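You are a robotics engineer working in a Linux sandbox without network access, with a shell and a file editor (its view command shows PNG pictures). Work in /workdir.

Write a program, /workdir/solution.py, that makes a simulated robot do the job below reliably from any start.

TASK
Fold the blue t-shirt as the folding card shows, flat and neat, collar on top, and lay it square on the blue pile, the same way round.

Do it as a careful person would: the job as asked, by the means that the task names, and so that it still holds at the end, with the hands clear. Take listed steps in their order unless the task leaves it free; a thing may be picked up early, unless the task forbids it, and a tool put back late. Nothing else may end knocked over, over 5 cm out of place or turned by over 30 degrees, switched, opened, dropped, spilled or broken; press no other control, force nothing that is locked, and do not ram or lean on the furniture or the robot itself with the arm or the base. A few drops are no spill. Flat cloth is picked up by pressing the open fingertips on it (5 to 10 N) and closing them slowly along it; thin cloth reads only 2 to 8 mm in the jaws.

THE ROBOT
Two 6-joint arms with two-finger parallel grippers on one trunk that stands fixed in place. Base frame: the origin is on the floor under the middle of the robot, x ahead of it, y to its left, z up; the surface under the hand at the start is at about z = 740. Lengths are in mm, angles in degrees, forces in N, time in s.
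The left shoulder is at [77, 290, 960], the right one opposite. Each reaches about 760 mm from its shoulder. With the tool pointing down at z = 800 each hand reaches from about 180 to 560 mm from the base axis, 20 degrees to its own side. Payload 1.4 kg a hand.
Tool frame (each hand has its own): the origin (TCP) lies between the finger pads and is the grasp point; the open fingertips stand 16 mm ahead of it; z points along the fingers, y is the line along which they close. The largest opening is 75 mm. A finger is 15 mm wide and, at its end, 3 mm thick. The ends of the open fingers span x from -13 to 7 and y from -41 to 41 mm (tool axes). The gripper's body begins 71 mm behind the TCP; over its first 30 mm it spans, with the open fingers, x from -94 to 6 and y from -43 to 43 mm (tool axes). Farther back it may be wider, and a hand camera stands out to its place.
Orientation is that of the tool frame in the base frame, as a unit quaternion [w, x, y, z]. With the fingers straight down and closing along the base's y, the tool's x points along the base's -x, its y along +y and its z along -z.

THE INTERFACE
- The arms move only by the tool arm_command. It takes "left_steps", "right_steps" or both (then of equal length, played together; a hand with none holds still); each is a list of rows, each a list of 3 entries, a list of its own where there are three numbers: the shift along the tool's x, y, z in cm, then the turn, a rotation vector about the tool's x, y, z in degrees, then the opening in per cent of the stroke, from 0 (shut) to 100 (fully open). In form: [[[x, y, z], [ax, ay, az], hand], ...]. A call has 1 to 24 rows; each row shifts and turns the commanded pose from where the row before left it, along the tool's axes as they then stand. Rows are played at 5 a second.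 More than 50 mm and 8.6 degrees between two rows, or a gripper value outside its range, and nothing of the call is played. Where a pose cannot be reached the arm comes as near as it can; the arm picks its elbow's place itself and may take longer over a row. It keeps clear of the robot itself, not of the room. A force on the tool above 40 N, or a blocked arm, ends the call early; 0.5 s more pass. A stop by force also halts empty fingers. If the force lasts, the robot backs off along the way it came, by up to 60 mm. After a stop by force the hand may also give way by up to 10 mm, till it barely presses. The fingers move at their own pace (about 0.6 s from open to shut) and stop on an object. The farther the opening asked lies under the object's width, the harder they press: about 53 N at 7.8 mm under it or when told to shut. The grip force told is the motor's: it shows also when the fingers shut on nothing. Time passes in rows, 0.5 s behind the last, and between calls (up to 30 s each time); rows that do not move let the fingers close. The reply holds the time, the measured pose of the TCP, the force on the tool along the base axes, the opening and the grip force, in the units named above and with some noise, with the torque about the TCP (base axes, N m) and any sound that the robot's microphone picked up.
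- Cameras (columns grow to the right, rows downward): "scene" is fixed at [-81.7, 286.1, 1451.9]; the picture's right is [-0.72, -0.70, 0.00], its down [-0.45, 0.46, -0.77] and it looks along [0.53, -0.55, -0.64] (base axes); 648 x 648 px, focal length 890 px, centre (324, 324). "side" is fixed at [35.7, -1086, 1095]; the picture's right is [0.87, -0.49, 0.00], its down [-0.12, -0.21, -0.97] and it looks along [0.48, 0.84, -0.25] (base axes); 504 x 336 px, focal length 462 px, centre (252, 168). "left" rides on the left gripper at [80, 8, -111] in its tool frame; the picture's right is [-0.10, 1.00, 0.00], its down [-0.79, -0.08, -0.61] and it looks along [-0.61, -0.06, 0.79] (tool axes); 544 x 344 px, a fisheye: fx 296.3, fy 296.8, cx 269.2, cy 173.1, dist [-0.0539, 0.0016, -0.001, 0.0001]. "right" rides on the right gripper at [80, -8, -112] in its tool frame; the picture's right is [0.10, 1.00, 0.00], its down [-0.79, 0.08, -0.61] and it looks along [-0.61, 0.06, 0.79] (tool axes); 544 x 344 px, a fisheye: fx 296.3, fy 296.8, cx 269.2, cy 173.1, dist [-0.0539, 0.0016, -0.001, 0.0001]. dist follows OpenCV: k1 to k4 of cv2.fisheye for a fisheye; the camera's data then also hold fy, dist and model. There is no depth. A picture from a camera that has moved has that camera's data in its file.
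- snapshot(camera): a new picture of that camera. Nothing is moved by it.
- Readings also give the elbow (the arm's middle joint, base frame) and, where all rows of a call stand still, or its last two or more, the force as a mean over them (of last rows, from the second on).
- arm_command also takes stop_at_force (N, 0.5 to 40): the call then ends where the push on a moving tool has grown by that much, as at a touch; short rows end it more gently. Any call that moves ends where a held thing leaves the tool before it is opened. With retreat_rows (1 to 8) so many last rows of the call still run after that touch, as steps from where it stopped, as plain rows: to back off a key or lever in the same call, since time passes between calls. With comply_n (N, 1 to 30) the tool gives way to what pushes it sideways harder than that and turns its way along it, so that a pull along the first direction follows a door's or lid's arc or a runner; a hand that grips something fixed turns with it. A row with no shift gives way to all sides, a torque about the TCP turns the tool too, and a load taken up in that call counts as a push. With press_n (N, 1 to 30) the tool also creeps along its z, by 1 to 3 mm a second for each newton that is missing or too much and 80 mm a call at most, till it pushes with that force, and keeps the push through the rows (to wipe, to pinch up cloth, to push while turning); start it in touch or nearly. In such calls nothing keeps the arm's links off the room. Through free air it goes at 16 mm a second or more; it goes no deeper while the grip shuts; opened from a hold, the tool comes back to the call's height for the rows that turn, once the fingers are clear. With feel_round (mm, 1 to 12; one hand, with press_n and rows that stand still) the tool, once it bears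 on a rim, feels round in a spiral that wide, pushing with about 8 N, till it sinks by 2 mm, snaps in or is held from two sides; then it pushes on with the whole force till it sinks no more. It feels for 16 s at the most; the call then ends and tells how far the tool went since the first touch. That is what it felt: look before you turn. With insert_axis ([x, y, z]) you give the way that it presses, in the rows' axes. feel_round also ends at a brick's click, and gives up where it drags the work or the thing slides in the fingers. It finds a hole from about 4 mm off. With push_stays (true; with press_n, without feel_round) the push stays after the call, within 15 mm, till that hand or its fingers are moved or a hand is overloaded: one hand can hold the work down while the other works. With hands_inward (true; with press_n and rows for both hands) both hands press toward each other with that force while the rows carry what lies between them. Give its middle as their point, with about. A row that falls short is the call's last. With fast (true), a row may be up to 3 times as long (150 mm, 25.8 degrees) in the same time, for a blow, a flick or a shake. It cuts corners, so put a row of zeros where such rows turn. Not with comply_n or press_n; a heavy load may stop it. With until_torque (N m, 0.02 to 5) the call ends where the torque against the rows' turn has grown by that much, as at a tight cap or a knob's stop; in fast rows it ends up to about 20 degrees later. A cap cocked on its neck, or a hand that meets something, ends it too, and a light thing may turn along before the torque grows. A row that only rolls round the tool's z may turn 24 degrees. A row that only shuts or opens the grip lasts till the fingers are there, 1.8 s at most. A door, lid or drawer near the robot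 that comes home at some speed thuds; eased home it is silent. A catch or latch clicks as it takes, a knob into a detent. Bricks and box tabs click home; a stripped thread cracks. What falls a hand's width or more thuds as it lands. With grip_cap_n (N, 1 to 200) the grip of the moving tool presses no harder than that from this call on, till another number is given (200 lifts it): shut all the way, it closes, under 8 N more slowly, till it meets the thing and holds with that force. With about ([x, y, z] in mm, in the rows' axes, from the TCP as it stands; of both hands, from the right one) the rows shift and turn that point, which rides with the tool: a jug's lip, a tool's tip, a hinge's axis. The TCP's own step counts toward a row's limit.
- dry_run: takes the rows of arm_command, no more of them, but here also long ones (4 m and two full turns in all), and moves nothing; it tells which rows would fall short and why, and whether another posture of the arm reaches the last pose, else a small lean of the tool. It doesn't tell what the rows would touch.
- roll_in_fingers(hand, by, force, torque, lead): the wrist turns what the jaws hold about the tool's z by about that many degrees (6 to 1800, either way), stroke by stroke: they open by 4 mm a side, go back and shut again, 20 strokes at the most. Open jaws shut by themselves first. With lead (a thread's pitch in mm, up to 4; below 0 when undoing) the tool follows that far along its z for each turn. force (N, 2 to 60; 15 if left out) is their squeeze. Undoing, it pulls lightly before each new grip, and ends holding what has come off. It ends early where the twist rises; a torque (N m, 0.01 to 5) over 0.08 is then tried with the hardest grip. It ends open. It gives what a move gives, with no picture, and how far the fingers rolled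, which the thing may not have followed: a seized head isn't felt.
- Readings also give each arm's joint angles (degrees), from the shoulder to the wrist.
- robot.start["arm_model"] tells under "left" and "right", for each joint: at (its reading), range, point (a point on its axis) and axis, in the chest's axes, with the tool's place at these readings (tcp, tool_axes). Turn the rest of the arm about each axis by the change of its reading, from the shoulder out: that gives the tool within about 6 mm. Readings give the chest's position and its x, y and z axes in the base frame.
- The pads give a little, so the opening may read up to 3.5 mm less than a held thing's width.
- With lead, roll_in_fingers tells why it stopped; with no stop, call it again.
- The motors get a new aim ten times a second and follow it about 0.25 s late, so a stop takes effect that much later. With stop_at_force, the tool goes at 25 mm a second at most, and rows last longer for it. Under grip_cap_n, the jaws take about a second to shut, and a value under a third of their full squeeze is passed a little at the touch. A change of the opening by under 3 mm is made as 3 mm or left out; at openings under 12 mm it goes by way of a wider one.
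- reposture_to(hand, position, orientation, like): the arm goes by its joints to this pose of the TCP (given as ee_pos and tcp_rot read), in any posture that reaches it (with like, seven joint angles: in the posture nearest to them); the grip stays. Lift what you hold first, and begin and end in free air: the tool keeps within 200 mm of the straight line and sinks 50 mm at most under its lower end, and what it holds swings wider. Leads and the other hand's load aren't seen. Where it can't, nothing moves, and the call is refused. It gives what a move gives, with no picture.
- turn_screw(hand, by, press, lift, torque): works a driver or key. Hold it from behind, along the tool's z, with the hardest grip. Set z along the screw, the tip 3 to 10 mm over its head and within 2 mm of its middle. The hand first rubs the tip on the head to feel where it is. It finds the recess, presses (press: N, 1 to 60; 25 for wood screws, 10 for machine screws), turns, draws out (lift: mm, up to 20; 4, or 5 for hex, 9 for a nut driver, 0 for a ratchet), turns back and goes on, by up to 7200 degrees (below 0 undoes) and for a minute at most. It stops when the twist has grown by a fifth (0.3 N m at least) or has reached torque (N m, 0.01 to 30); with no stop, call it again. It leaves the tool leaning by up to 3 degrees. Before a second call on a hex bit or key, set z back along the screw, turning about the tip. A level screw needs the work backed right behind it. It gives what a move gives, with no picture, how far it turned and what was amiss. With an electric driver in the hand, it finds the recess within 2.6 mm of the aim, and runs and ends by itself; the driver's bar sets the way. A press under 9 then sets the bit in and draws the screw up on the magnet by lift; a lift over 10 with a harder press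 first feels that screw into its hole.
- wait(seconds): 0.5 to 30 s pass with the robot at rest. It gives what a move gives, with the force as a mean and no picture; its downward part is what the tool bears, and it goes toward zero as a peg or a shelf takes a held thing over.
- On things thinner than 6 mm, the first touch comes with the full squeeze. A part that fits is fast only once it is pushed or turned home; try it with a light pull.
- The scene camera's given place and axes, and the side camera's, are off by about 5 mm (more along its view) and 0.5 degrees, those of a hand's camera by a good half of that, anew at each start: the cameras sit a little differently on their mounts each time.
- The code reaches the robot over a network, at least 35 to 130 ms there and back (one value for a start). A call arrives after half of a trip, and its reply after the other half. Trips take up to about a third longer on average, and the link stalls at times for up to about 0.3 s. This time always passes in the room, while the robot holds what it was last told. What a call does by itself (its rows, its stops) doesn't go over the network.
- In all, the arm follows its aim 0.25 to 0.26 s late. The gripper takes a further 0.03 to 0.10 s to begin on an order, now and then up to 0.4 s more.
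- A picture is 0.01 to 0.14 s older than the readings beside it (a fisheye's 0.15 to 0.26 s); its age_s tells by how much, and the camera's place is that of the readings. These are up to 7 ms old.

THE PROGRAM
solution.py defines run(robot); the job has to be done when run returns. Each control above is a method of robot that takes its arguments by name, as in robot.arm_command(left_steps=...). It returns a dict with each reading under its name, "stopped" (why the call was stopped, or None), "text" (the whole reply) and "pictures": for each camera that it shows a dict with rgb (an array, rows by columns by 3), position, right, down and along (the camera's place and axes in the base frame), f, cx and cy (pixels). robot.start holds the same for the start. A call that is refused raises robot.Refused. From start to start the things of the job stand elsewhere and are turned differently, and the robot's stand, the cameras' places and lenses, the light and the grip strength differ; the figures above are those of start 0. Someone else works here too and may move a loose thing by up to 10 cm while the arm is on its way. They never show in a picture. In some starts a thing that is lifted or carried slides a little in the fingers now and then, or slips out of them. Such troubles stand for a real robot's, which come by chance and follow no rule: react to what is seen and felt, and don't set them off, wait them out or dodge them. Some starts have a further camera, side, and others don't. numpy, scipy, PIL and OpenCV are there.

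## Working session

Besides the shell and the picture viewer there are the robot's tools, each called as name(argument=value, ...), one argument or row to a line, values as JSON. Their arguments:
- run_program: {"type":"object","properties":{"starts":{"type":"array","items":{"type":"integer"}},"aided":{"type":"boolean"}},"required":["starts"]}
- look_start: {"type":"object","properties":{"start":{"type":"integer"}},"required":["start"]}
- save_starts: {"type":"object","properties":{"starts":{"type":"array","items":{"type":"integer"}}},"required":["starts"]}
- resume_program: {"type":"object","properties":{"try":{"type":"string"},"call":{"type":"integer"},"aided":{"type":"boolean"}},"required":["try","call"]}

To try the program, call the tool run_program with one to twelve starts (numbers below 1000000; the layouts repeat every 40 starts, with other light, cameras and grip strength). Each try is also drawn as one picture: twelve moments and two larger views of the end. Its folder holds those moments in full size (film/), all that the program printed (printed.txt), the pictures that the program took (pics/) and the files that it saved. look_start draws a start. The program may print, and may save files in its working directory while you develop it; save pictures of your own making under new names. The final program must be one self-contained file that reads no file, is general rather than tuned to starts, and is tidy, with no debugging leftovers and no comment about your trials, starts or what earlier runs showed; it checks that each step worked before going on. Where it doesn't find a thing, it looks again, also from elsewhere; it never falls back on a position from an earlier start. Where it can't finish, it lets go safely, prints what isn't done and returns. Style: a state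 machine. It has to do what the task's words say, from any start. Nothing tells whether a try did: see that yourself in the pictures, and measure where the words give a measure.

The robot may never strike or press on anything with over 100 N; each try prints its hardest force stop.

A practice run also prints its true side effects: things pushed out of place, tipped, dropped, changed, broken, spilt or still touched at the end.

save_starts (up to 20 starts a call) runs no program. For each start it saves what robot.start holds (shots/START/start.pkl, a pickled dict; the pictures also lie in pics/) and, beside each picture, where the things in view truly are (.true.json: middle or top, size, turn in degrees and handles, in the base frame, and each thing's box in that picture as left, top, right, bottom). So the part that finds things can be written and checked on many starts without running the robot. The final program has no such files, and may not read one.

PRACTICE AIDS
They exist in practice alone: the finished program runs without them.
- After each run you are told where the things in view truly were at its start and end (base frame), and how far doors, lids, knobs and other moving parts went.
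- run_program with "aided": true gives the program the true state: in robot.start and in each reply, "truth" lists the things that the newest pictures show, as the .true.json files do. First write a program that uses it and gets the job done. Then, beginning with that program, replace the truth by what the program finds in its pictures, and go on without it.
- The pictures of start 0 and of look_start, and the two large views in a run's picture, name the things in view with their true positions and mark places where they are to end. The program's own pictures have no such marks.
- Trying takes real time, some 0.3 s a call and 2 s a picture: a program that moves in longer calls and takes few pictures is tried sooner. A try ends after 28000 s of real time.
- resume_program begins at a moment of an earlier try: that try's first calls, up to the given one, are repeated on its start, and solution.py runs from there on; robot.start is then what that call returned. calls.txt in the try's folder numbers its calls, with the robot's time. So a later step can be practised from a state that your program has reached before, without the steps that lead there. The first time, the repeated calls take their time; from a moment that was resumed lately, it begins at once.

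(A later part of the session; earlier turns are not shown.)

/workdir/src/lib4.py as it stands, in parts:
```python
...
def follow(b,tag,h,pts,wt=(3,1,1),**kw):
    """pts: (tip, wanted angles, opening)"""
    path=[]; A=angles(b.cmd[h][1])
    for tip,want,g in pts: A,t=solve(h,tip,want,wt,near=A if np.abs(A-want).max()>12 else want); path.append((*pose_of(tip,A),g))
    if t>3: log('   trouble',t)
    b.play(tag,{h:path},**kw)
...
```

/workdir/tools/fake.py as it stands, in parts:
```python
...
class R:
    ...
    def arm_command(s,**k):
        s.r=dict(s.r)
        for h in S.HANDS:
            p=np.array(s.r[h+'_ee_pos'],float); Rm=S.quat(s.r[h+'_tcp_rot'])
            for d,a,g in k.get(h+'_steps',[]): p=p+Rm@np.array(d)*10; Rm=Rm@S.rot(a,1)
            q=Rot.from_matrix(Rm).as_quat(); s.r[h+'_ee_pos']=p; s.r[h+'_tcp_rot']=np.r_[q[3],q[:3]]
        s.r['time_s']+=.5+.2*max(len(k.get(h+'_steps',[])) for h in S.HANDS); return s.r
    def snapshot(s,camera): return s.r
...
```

```bash
mkdir -p /workdir/prog && cd /workdir/prog && cat > a_base.py <<'E'
"""Fold the t-shirt as the card shows and lay it, print up, on the pile.

The job is a state machine (class Job).  Each state looks at the cloth, does
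one step and names the state that checks it.  Lengths are in mm, angles in
degrees and forces in N.
"""
import re
from collections import Counter, namedtuple

import cv2
import numpy as np
from scipy.optimize import least_squares
from scipy.spatial.transform import Rotation

TABLE = 739.0
UP = np.array([0.0, 0.0, 1.0])
HANDS = ("left", "right")
SIDE = {"left": 1, "right": -1}
HAND_ON = {1: "left", -1: "right"}
OTHER = {"left": "right", "right": "left"}


class GiveUp(Exception):
    """The job can't be carried on; the message says why."""


# --------------------------------------------------------------------------
# Geometry
# --------------------------------------------------------------------------

def dot(a, b):
    return (a * b).sum(-1)


def norm(vector):
    return np.linalg.norm(vector, axis=-1)


def unit(vector):
    return vector / np.maximum(norm(vector), 1e-9)[..., None]


def turn(vector):
    """Rotation matrix of a rotation vector."""
    return Rotation.from_rotvec(vector, degrees=True).as_matrix()


def turn_between(first, second):
    """Rotation vector from one set of axes to another, in the first."""
    return Rotation.from_matrix(first.T @ second).as_rotvec(degrees=True)


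def toward(angle):
    return np.array([np.cos(np.radians(angle)), np.sin(np.radians(angle)), 0.0])


def wrap(angle):
    return (angle + 180) % 360 - 180


def ease(share):
    return (1 - np.cos(np.pi * share)) / 2


def shares(count):
    """Equal steps from just above 0 to 1."""
    return np.arange(1, count + 1) / count


def mix(first, second, share):
    return np.asarray(first, float) * (1 - share) + np.asarray(second, float) * share


def signed_distance(polygon, points):
    """Distance of 2D points from a polygon, below zero inside it."""
    edge = np.roll(polygon, -1, 0) - polygon
    offset = points[:, None] - polygon
    along = np.clip(dot(offset, edge) / np.maximum(dot(edge, edge), 1e-9), 0, 1)
    distance = norm(offset - along[..., None] * edge).min(1)
    spans = (offset[..., 1] < 0) != (offset[..., 1] < edge[:, 1])
    slope = edge[:, 0] / np.where(edge[:, 1] == 0, 1e-9, edge[:, 1])
    crossings = (spans & (offset[..., 0] < offset[..., 1] * slope)).sum(1)
    return np.where(crossings % 2, -distance, distance)


class Frame:
    """A garment's place on a level top: u runs to its collar, v to the left."""

    def __init__(self, origin, angle, level=TABLE):
        self.origin = np.array([origin[0], origin[1], level], float)
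        self.angle = float(angle)
        self.u, self.v = toward(angle), toward(angle + 90)

    def __call__(self, u, v, height=0.0):
        return self.origin + u * self.u + v * self.v + height * UP

    def moved(self, u, v, angle=0.0):
        return Frame(self(u, v), self.angle + angle, self.origin[2])

    def towards(self, other, share):
        return Frame(mix(self.origin, other.origin, share),
                     mix(self.angle, other.angle, share), self.origin[2])

    def place(self, outline):
        """Base x, y of points given as u, v."""
        return self.origin[:2] + outline @ np.array([self.u[:2], self.v[:2]])

    def local(self, points):
        """u, v of points given in the base frame."""
        return (points[..., :2] - self.origin[:2]) @ np.array([self.u[:2], self.v[:2]]).T


E
cat > b_arms.py <<'E'
# --------------------------------------------------------------------------
# The arms: reach, clearance and motion
# --------------------------------------------------------------------------

SHOULDER = {"left": np.array([60.0, 300.0, 960.0]), "right": np.array([60.0, -300.0, 960.0])}
UPPER_ARM, FOREARM, WRIST, TOOL_LENGTH, TOOL_OFFSET = 264.0, 252.3, 74.0, 166.3, 44.0
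FOREARM_BEND = 13.76
FINGERTIP = np.array([0.0, 0.0, 16.0])
FINGERS_DOWN = np.diag([-1.0, 1.0, -1.0])
STIFFNESS = np.array([80, 80, 80, 10, 10, 10]) * 1000.0    # N mm per radian
FRICTION_LAG = np.radians([0.2, 1.0, 0.55, 0.85, 0.6, 1.3])
OPEN, EMPTY = 75.0, 0.9                                    # jaw openings

# Balls that cover a hand (x, y, z in tool axes, radius), and the arm before it.
HAND_BALLS = np.array(
    [[80, 0, -111, 24], [45, 0, -120, 12], [-44, 0, -120, 33], [-44, 0, -155, 33], [-30, 0, -55, 16]]
    + [[x, y, -86, 20] for x in (-78, -44, -10) for y in (-28, 28)], float)
RADII = np.r_[[58] * 9, 48, 42, 42, HAND_BALLS[:, 3]]
TRUNK_MIDDLE, TRUNK_HALF = np.array([30.0, 0.0, 835.0]), np.array([130.0, 470.0, 58.0])
ANGLE_GRID = np.stack(np.meshgrid(*[np.arange(-3.0, 4.0)] * 3), -1).reshape(-1, 3)

# A point of a hand's path: fingertips, (yaw, tilt, lean), opening, push on the table.
Way = namedtuple("Way", "tip angles gap force", defaults=(0.0,))


def tool_axes(angles):
    """Tool axes for rows of (yaw, tilt, lean); all zero is fingers straight down."""
    yaw, tilt, lean = np.atleast_2d(angles).T
    return Rotation.from_euler("ZXY", np.c_[yaw, lean, -tilt], degrees=True).as_matrix() @ FINGERS_DOWN


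class Posture:
    """An arm's joints and links for each of several hand angles at one fingertip place."""

    def __init__(self, hand, tip, angles):
        self.axes = tool_axes(angles)
        self.tcp = tip - self.axes @ FINGERTIP
        x, z = self.axes[..., 0], self.axes[..., 2]
        wrist = self.tcp - TOOL_LENGTH * z - TOOL_OFFSET * x
        out = unit((wrist - SHOULDER[hand]) * [1, 1, 0])
        across = np.cross(UP, out)
        link = unit(z - dot(z, across)[:, None] * across)
        link_x = np.cross(across, link)
        knuckle, shoulder = wrist - WRIST * link, SHOULDER[hand] + 20 * out
        span = knuckle - shoulder
        self.stretch = norm(span)
        bend = np.arccos(np.clip((self.stretch ** 2 - UPPER_ARM ** 2 - FOREARM ** 2)
                                 / (2 * UPPER_ARM * FOREARM), -1, 1))
        rise = (np.arctan2(dot(span, out), span[:, 2])
                - np.arctan2(FOREARM * np.sin(bend), UPPER_ARM + FOREARM * np.cos(bend)))
        pitch = np.arctan2(dot(link, out), link[:, 2]) % (2 * np.pi)
        self.joints = np.degrees(np.stack([
            np.arctan2(out[:, 1], out[:, 0]), rise, bend, pitch - rise - bend - np.radians(FOREARM_BEND),
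            np.arcsin(np.clip(dot(z, across), -1, 1)),
            np.arctan2(dot(x, np.cross(z, link_x)), dot(x, link_x))], 1))
        elbow = shoulder + UPPER_ARM * (np.sin(rise)[:, None] * out + np.cos(rise)[:, None] * UP)
        self.hinges = [(UP, SHOULDER[hand]), (across[0], shoulder[0]), (across[0], elbow[0]),
                       (across[0], knuckle[0]), (np.cross(link[0], across[0]), wrist[0]), (z[0], wrist[0])]
        crook = mix(elbow, knuckle, 0.25) + 45 * np.cross(unit(knuckle - elbow), across)
        arm = ([mix(shoulder, elbow, s) for s in (0.3, 0.5, 0.7, 0.85, 1)]
               + [mix(crook, knuckle, s) for s in (0, 0.25, 0.5, 0.75, 1)] + [wrist, wrist - 60 * link_x])
        gripper = self.tcp[:, None] + np.einsum("nij,mj->nmi", self.axes, HAND_BALLS[:, :3])
        self.balls = np.concatenate([np.stack(arm, 1), gripper], 1)

    def trouble(self, other=None):
        """By how much each posture oversteps the reach or comes too near to something."""
        limits = 3 * (abs(self.joints[:, 3:]) - [83, 75, 108]).max(1)
        low, radii = self.balls[:, 5:], RADII[5:]
        outside = abs(low - TRUNK_MIDDLE) - TRUNK_HALF
        gaps = [low[..., 2] - TABLE - radii - 6,
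                norm(np.maximum(outside, 0)) + np.minimum(outside.max(-1), 0) - radii - 16]
        if other is not None:
            gaps.append((norm(self.balls[:, :, None] - other) - RADII[:, None] - RADII).min(-1) - 24)
        return np.max([self.stretch - 500, 170 - self.stretch, limits] + [-g.min(1) for g in gaps], 0)

    def jacobian(self):
        return np.array([np.r_[np.cross(axis, self.tcp[0] - point), axis] for axis, point in self.hinges]).T


def reachable(hand, tip, wanted, weights=(1, 1, 1), near=None, other=None):
    """The hand angles nearest to those wanted that the arm can take, and the trouble left."""
    wanted = np.array(wanted, float)
    if near is None or abs(wanted - near).max() < 15:
        trouble = Posture(hand, tip, wanted).trouble(other)[0]
        if trouble <= 0:
            return wanted, trouble
    best = wanted if near is None else near
    for step in (25, 10, 4, 1.5) if near is None else (4, 4, 1.5):
        angles = best + ANGLE_GRID * step
        troubles = Posture(hand, tip, angles).trouble(other)
        choice = (norm((angles - wanted) * weights) + 6 * np.maximum(troubles, 0)).argmin()
        best, trouble = angles[choice], troubles[choice]
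    return best, trouble


class Arms:
    """Plays fingertip paths, allowing for the joints' give and for the hands' skew."""

    PARKED = {"left": np.array([300.0, 330.0, 910.0]), "right": np.array([290.0, -310.0, 910.0])}

    def __init__(self, robot):
        self.robot = robot
        self.reading = robot.start
        self.skew = {hand: np.eye(3) for hand in HANDS}       # true tool axes in those read
        self.drift = {hand: np.zeros(6) for hand in HANDS}    # which way each joint last went
        self.trim = {hand: np.zeros(3) for hand in HANDS}     # what the aim is found to miss by
        self.aim = {hand: self.read(hand) for hand in HANDS}
        self.way = {hand: self.felt(hand) for hand in HANDS}

    def read(self, hand):
        w, x, y, z = self.reading[hand + "_tcp_rot"]
        return np.array(self.reading[hand + "_ee_pos"], float), Rotation.from_quat([x, y, z, w]).as_matrix()

    def gap(self, hand):
        return self.reading[hand + "_finger_gap"]

    def felt(self, hand):
        """Where a hand is, by its readings."""
        tcp, axes = self.read(hand)
        axes = axes @ self.skew[hand]
        yaw, lean, tilt = Rotation.from_matrix(axes @ FINGERS_DOWN).as_euler("ZXY", degrees=True)
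        return Way(tcp + axes @ FINGERTIP, np.array([yaw, -tilt, lean]), self.gap(hand))

    def settle(self, hands, axes=(1, 1, 1)):
        """Take what the hands miss their places by out of the moves that follow."""
        for hand in hands:
            self.trim[hand] = self.trim[hand] + np.clip(self.way[hand].tip - self.felt(hand).tip, -12, 12) * axes

    def travel(self, goals, weights=(1, 1, 1)):
        """Go straight to the goals (hand: Way), through free air."""
        paths = {}
        for hand, goal in goals.items():
            self.trim[hand] = np.zeros(3)
            goal = goal._replace(angles=reachable(hand, goal.tip, goal.angles, weights)[0])
            if norm(goal.tip - self.way[hand].tip) > 2 or abs(goal.angles - self.way[hand].angles).max() > 3 \
                    or abs(goal.gap - self.way[hand].gap) > 2:
                paths[hand] = [goal]
        return self.move(paths) if paths else True

    def parked(self, hand):
        return Way(self.PARKED[hand], (0, 0, 0), OPEN)

    def move(self, paths, weights=(1, 1, 1)):
        """Follow paths (hand: list of Way, equally long).  False if that was cut short."""
        aims = []
        for ways in zip(*paths.values()):
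            starts = {hand: self.way[hand] for hand in paths}
            count = int(np.ceil(max(
                max(norm(way.tip - starts[hand].tip) / 43, norm(np.array(way.angles) - wanted) / 7.5, 1)
                for hand, way, wanted in zip(paths, ways, self.wanted(paths, aims)))))
            origins = dict(zip(paths, self.wanted(paths, aims)))
            for share in shares(count):
                aim = {}
                for hand, way in sorted(zip(paths, ways), key=lambda item: SIDE[item[0]]):
                    start = starts[hand]._replace(angles=origins[hand])
                    step = Way(*(mix(a, b, share) for a, b in zip(start, way)))
                    aim[hand] = self.plan(hand, step, weights, OTHER[hand] in aim or OTHER[hand] not in paths)
                aims.append(aim)
        return self.play(aims)

    def wanted(self, paths, aims):
        return [aims[-1][hand][3] if aims else self.way[hand].angles for hand in paths]

    def plan(self, hand, way, weights, mind_other):
        """The pose to command for the next point of a path."""
        last, other = self.way[hand], self.way[OTHER[hand]]
        balls = Posture(OTHER[hand], other.tip, other.angles).balls[0] if mind_other else None
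        angles = reachable(hand, way.tip, way.angles, weights, last.angles, balls)[0]
        posture = Posture(hand, way.tip, angles)
        moved = posture.joints[0] - Posture(hand, last.tip, last.angles).joints[0]
        self.drift[hand] = np.clip(self.drift[hand] + moved / 0.7, -1, 1)
        jacobian = posture.jacobian()
        lead = jacobian @ (self.drift[hand] * FRICTION_LAG - jacobian[2] * way.force / STIFFNESS)
        self.way[hand] = way._replace(angles=angles)
        return (posture.tcp[0] + lead[:3] + self.trim[hand],
                turn(np.degrees(lead[3:])) @ posture.axes[0] @ self.skew[hand].T, float(way.gap), way.angles)

    def rows(self, aims):
        """Rows of arm_command that lead through the aims, and the aim that each belongs to."""
        rows, poses, at = [], [], dict(self.aim)
        for index, aim in enumerate(aims):
            steps = {hand: (goal[0] - at[hand][0], turn_between(at[hand][1], goal[1])) for hand, goal in aim.items()}
            count = int(np.ceil(max(max(norm(shift) / 49, norm(spin) / 8.5, 1) for shift, spin in steps.values())))
            for _ in range(count):
                row = {}
                for hand, (shift, spin) in steps.items():
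                    tcp, axes = at[hand]
                    row[hand] = [(axes.T @ shift / count / 10).tolist(), (spin / count).tolist(),
                                 float(np.clip(100 * aim[hand][2] / OPEN, 0, 100))]
                    at[hand] = tcp + shift / count, axes @ turn(spin / count)
                rows.append(row)
                poses.append((index, dict(at)))
        return rows, poses

    def play(self, aims):
        while aims:
            rows, poses = self.rows(aims)
            count = int(np.ceil(len(rows) / np.ceil(len(rows) / 24)))
            self.reading = self.robot.arm_command(
                **{hand + "_steps": [row[hand] for row in rows[:count]] for hand in aims[0]})
            stop = self.reading["stopped"]
            short = dict(re.findall(r"(left|right) hand out of reach[^\n]*?row (\d+)", self.reading["text"]))
            cut = [int(row) for row in list(short.values()) + re.findall(r"in row (\d+)", stop or "")]
            played = min(cut + [count])
            index, self.aim = poses[played - 1]
            for hand in aims[0] if stop else short:
                self.aim[hand] = self.read(hand)
            holding = all(self.gap(hand) > EMPTY for hand in aims[0])
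            if stop and not ("left the tool" in stop and holding):
                self.way.update({hand: self.felt(hand)._replace(gap=aims[index][hand][2]) for hand in aims[0]})
                return False
            unfinished = not cut and played < len(poses) and poses[played][0] == index
            aims = aims[index if unfinished else index + 1:]
        return True


E
cat > c_eyes.py <<'E'
# --------------------------------------------------------------------------
# Seeing: outlines of blue cloth against the wooden top
# --------------------------------------------------------------------------

# Half of the spread shirt: u from the hem, v from its middle.
HALF_SHIRT = np.array([(0, 166.5), (265, 167), (251, 206), (254, 211), (341, 256), (348, 253), (378, 208),
                       (402, 167), (418, 125), (428, 96), (437, 70), (451, 54), (440, 32), (435, 0)], float)
SHIRT_LENGTH = 451.0
FOLDED_LENGTH, FOLDED_WIDTH, PILE_HEIGHT = 229.0, 189.0, 63.0

MAP_STEP = 4.0
MAP_CELLS = np.stack(np.meshgrid(np.arange(100, 960, MAP_STEP), np.arange(-760, 760, MAP_STEP), indexing="ij"), -1)


def shirt_outline(folded=(), left=(92, 92), right=(92, 92)):
    """The shirt with the named sides folded in, to these half widths at hem and shoulder."""
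    halves = []
    for side, (hem, shoulder) in ((1, left), (-1, right)):
        half = np.vstack([(0, hem), (428, shoulder), HALF_SHIRT[-3:]]) if side in folded else HALF_SHIRT
        halves.append(half * [1, side])
    return np.vstack([halves[0], halves[1][-2::-1]])


def folded_outline(length=FOLDED_LENGTH, width=FOLDED_WIDTH):
    """A folded shirt about its middle."""
    end, edge = length / 2, width / 2
    half = np.array([(-end, edge - 5), (5 - end, edge), (end - 23, edge), (end, 54), (end - 11, 32), (end - 15, 0)])
    return np.vstack([half, half[-2::-1] * [1, -1]])


class View:
    """A picture: where its camera stands, and which of its pixels are cloth, wood or print."""

    def __init__(self, camera, picture, pivot, pivot_axes):
        self.camera, self.lens, self.pivot, self.pivot_axes = camera, picture, pivot, pivot_axes
        self.origin = np.array(picture["position"], float)
        self.axes = np.array([picture["right"], picture["down"], picture["along"]], float)
        image = cv2.GaussianBlur(picture["rgb"].astype(np.float32), (0, 0), 0.8) + 4
        red, green, blue = cv2.split(image)
        hue = np.log(blue / red)
        self.cloth = ((hue > 0.2) & (blue > 22)).astype(np.uint8)
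        self.wood = ((hue < -0.55) & (red > 1.08 * green)).astype(np.uint8)
        self.rim = self.directions(self.rim_pixels(blue - red))

    def rim_pixels(self, blueness):
        """Where cloth borders on wood, to a fraction of a pixel."""
        def level(mask):
            core = cv2.erode(mask, np.ones((3, 3))).astype(np.float32)
            return cv2.blur(blueness * core, (11, 11)) / (cv2.blur(core, (11, 11)) + 1e-6)

        border = (cv2.dilate(self.cloth, np.ones((7, 7))) & cv2.dilate(self.wood, np.ones((7, 7)))) > 0
        excess = blueness - (level(self.cloth) + level(self.wood)) / 2
        here, found = excess[:-1, :-1], []
        for there, step in ((excess[1:, :-1], (0, 1)), (excess[:-1, 1:], (1, 0))):
            row, column = np.nonzero((here * there < 0) & border[:-1, :-1] & (abs(here - there) > 3))
            found.append(np.c_[column, row] + np.outer(here[row, column] / (here - there)[row, column], step))
        return np.vstack(found)

    def intrinsics(self):
        lens = self.lens
        return np.array([lens["f"], lens.get("fy", lens["f"])]), np.array([lens["cx"], lens["cy"]])

    def distortion(self, angle):
        return 1 + np.polyval(np.r_[self.lens["dist"][::-1], 0], angle ** 2)

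    def directions(self, pixels):
        """Lines of sight through pixels, in the camera's axes."""
        focal, centre = self.intrinsics()
        flat = (pixels - centre) / focal
        if self.lens.get("model") != "fisheye":
            return unit(np.c_[flat, np.ones(len(flat))])
        angle = radius = norm(flat)
        for _ in range(6):
            angle = radius / self.distortion(angle)
        return np.c_[unit(flat) * np.sin(angle)[:, None], np.cos(angle)]

    def sample(self, mask, cells, level):
        """A mask's values at the places x, y on a level; zero outside the picture."""
        local = (np.dstack([cells, np.full(cells.shape[:2], level)]) - self.origin) @ self.axes.T
        angle = np.minimum(np.arctan2(norm(local[..., :2]), local[..., 2]), 1.4)
        radius = angle * self.distortion(angle) if self.lens.get("model") == "fisheye" else np.tan(angle)
        focal, centre = self.intrinsics()
        pixels = (centre + focal * unit(local[..., :2]) * radius[..., None]).astype(np.float32)
        return cv2.remap(mask, pixels[..., 0], pixels[..., 1], cv2.INTER_NEAREST) > 0

    def corrected(self, error):
        """Origin and axes after a turn about the pivot (error[:3]) and a shift (error[3:])."""
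        spin = turn(self.pivot_axes @ error[:3])
        return self.pivot + spin @ (self.origin - self.pivot) + error[3:], self.axes @ spin.T

    def correct(self, error):
        self.origin, self.axes = self.corrected(error)

    def on_level(self, directions, level, error=np.zeros(6)):
        """Where lines of sight meet a level."""
        origin, axes = self.corrected(error)
        rays = directions @ axes
        return origin[:2] + rays[:, :2] * ((level - origin[2]) / np.minimum(rays[:, 2], -1e-3))[:, None]


class TopMap:
    """What the views show on a level, seen from above.  Wood in any one view is bare table."""

    def __init__(self, views, level=TABLE + 3):
        self.wood = np.any([view.sample(view.wood, MAP_CELLS, level) for view in views], 0)
        self.cloth = np.any([view.sample(view.cloth, MAP_CELLS, level) for view in views], 0) & ~self.wood

    @staticmethod
    def covered(polygon, margin=0.0):
        """The cells under a polygon and within a margin of it."""
        mask = np.zeros(MAP_CELLS.shape[:2], np.uint8)
        cv2.fillPoly(mask, [np.round((polygon - MAP_CELLS[0, 0])[:, ::-1] / MAP_STEP).astype(np.int32)], 1)
        return cv2.distanceTransform(1 - mask, cv2.DIST_L2, 5) * MAP_STEP <= margin

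    def search(self, outline, angles, allowed):
        """The frame in which an outline best covers cloth with wood around it, and how well (up to 1)."""
        evidence = self.cloth.astype(np.float32) - self.wood
        size = int((norm(outline).max() + 45) / MAP_STEP)
        cells = np.stack(np.meshgrid(*[np.arange(-size, size + 1) * MAP_STEP] * 2, indexing="ij"), -1)
        best = None, -np.inf
        for angle in angles:
            mask = np.zeros(cells.shape[:2], np.uint8)
            corners = Frame((0, 0), angle).place(outline)[:, ::-1] / MAP_STEP + size
            cv2.fillPoly(mask, [np.round(corners).astype(np.int32)], 1)
            ring = (cv2.distanceTransform(1 - mask, cv2.DIST_L2, 5) * MAP_STEP <= 40) & (mask == 0)
            kernel = (mask / mask.sum() - ring / ring.sum()).astype(np.float32) / 2
            score = np.where(allowed, cv2.filter2D(evidence, -1, kernel, borderType=cv2.BORDER_CONSTANT), -1)
            cell = np.unravel_index(score.argmax(), score.shape)
            if score[cell] > best[1]:
                best = Frame(MAP_CELLS[cell], angle), score[cell]
        return best


STEADY_VIEW = {"hand": (0.7, 0.7, 0.7, 2.5, 2.5, 2), "fixed": (0.15, 0.15, 0.15, 1.5, 1.5, 1.5)}
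UNKNOWN_VIEW = {"hand": (2.5, 2.5, 5, 3, 3, 2), "fixed": (0.4, 0.4, 0.4, 4, 4, 4)}


def fit_outline(views, model, spread, view_spread=STEADY_VIEW, gates=(30, 16, 9)):
    """Fit a solid to the rims in the views.

    model(x) gives the solid's sections as (polygon, level); x starts at zero and is expected within
    spread.  Each camera may be off by view_spread.  Gives x, the cameras' errors and the number of
    rim points that agree.
    """
    cameras = sorted({view.camera for view in views})
    scale = np.concatenate([spread] + [view_spread["hand" if name in HANDS else "fixed"] for name in cameras])

    def errors(x):
        return dict(zip(cameras, x[len(spread):].reshape(-1, 6)))

    def misses(x, rims):
        sections, error = model(x[:len(spread)]), errors(x)
        return [np.min([signed_distance(polygon, view.on_level(rim, level, error[view.camera]))
                        for polygon, level in sections], 0) for view, rim in zip(views, rims)]

    x = np.zeros(len(scale))
    near = [view.rim[abs(miss) < 2 * gates[0]] for view, miss in zip(views, misses(x, [v.rim for v in views]))]
    near = [rim[::len(rim) // 160 + 1] for rim in near]
    for gate in gates:
        rims = [rim[abs(miss) < gate] for rim, miss in zip(near, misses(x, near))]
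        x = least_squares(lambda x: np.concatenate([soften(miss / 4) for miss in misses(x, rims)] + [x / scale]),
                          x, x_scale=scale, max_nfev=12).x
    return x[:len(spread)], errors(x), sum(len(rim) for rim in rims)


def soften(residual):
    """Residuals whose squares grow only linearly far out, so that stray points count less."""
    return residual / (1 + residual ** 2) ** 0.25


class Eyes:
    """Takes pictures and keeps what is known of the cameras' errors."""

    def __init__(self, robot, arms):
        self.robot, self.arms = robot, arms
        self.error = {camera: np.zeros(6) for camera in HANDS + ("scene",)}

    def view(self, camera, picture=None):
        picture = picture or self.robot.snapshot(camera=camera)["pictures"][camera]
        pivot = self.arms.read(camera) if camera in HANDS else (np.array(picture["position"], float), np.eye(3))
        view = View(camera, picture, *pivot)
        view.correct(self.error[camera])
        return view

    def learn(self, views, errors):
        """Keep the errors found; that of a hand's camera is the skew of the whole hand."""
        for view in views:
            view.correct(errors[view.camera])
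        for camera, error in errors.items():
            self.error[camera] += error
            if camera in HANDS:
                self.error[camera][3:] = 0
                self.arms.skew[camera] = turn(self.error[camera][:3])

    def overview(self, near_edge, middle, height=200.0):
        """Pictures from both hands, held over the near edge of something, and of the scene."""
        x, y = np.clip(near_edge + 20, 240, 470), np.clip(middle, -120, 120)
        self.arms.travel({hand: Way(np.array([x, y + 135 * SIDE[hand], TABLE + height]), (0, 0, 0), OPEN)
                          for hand in HANDS})
        return [self.view(camera) for camera in self.error]


E
```

```text
(no output)
```

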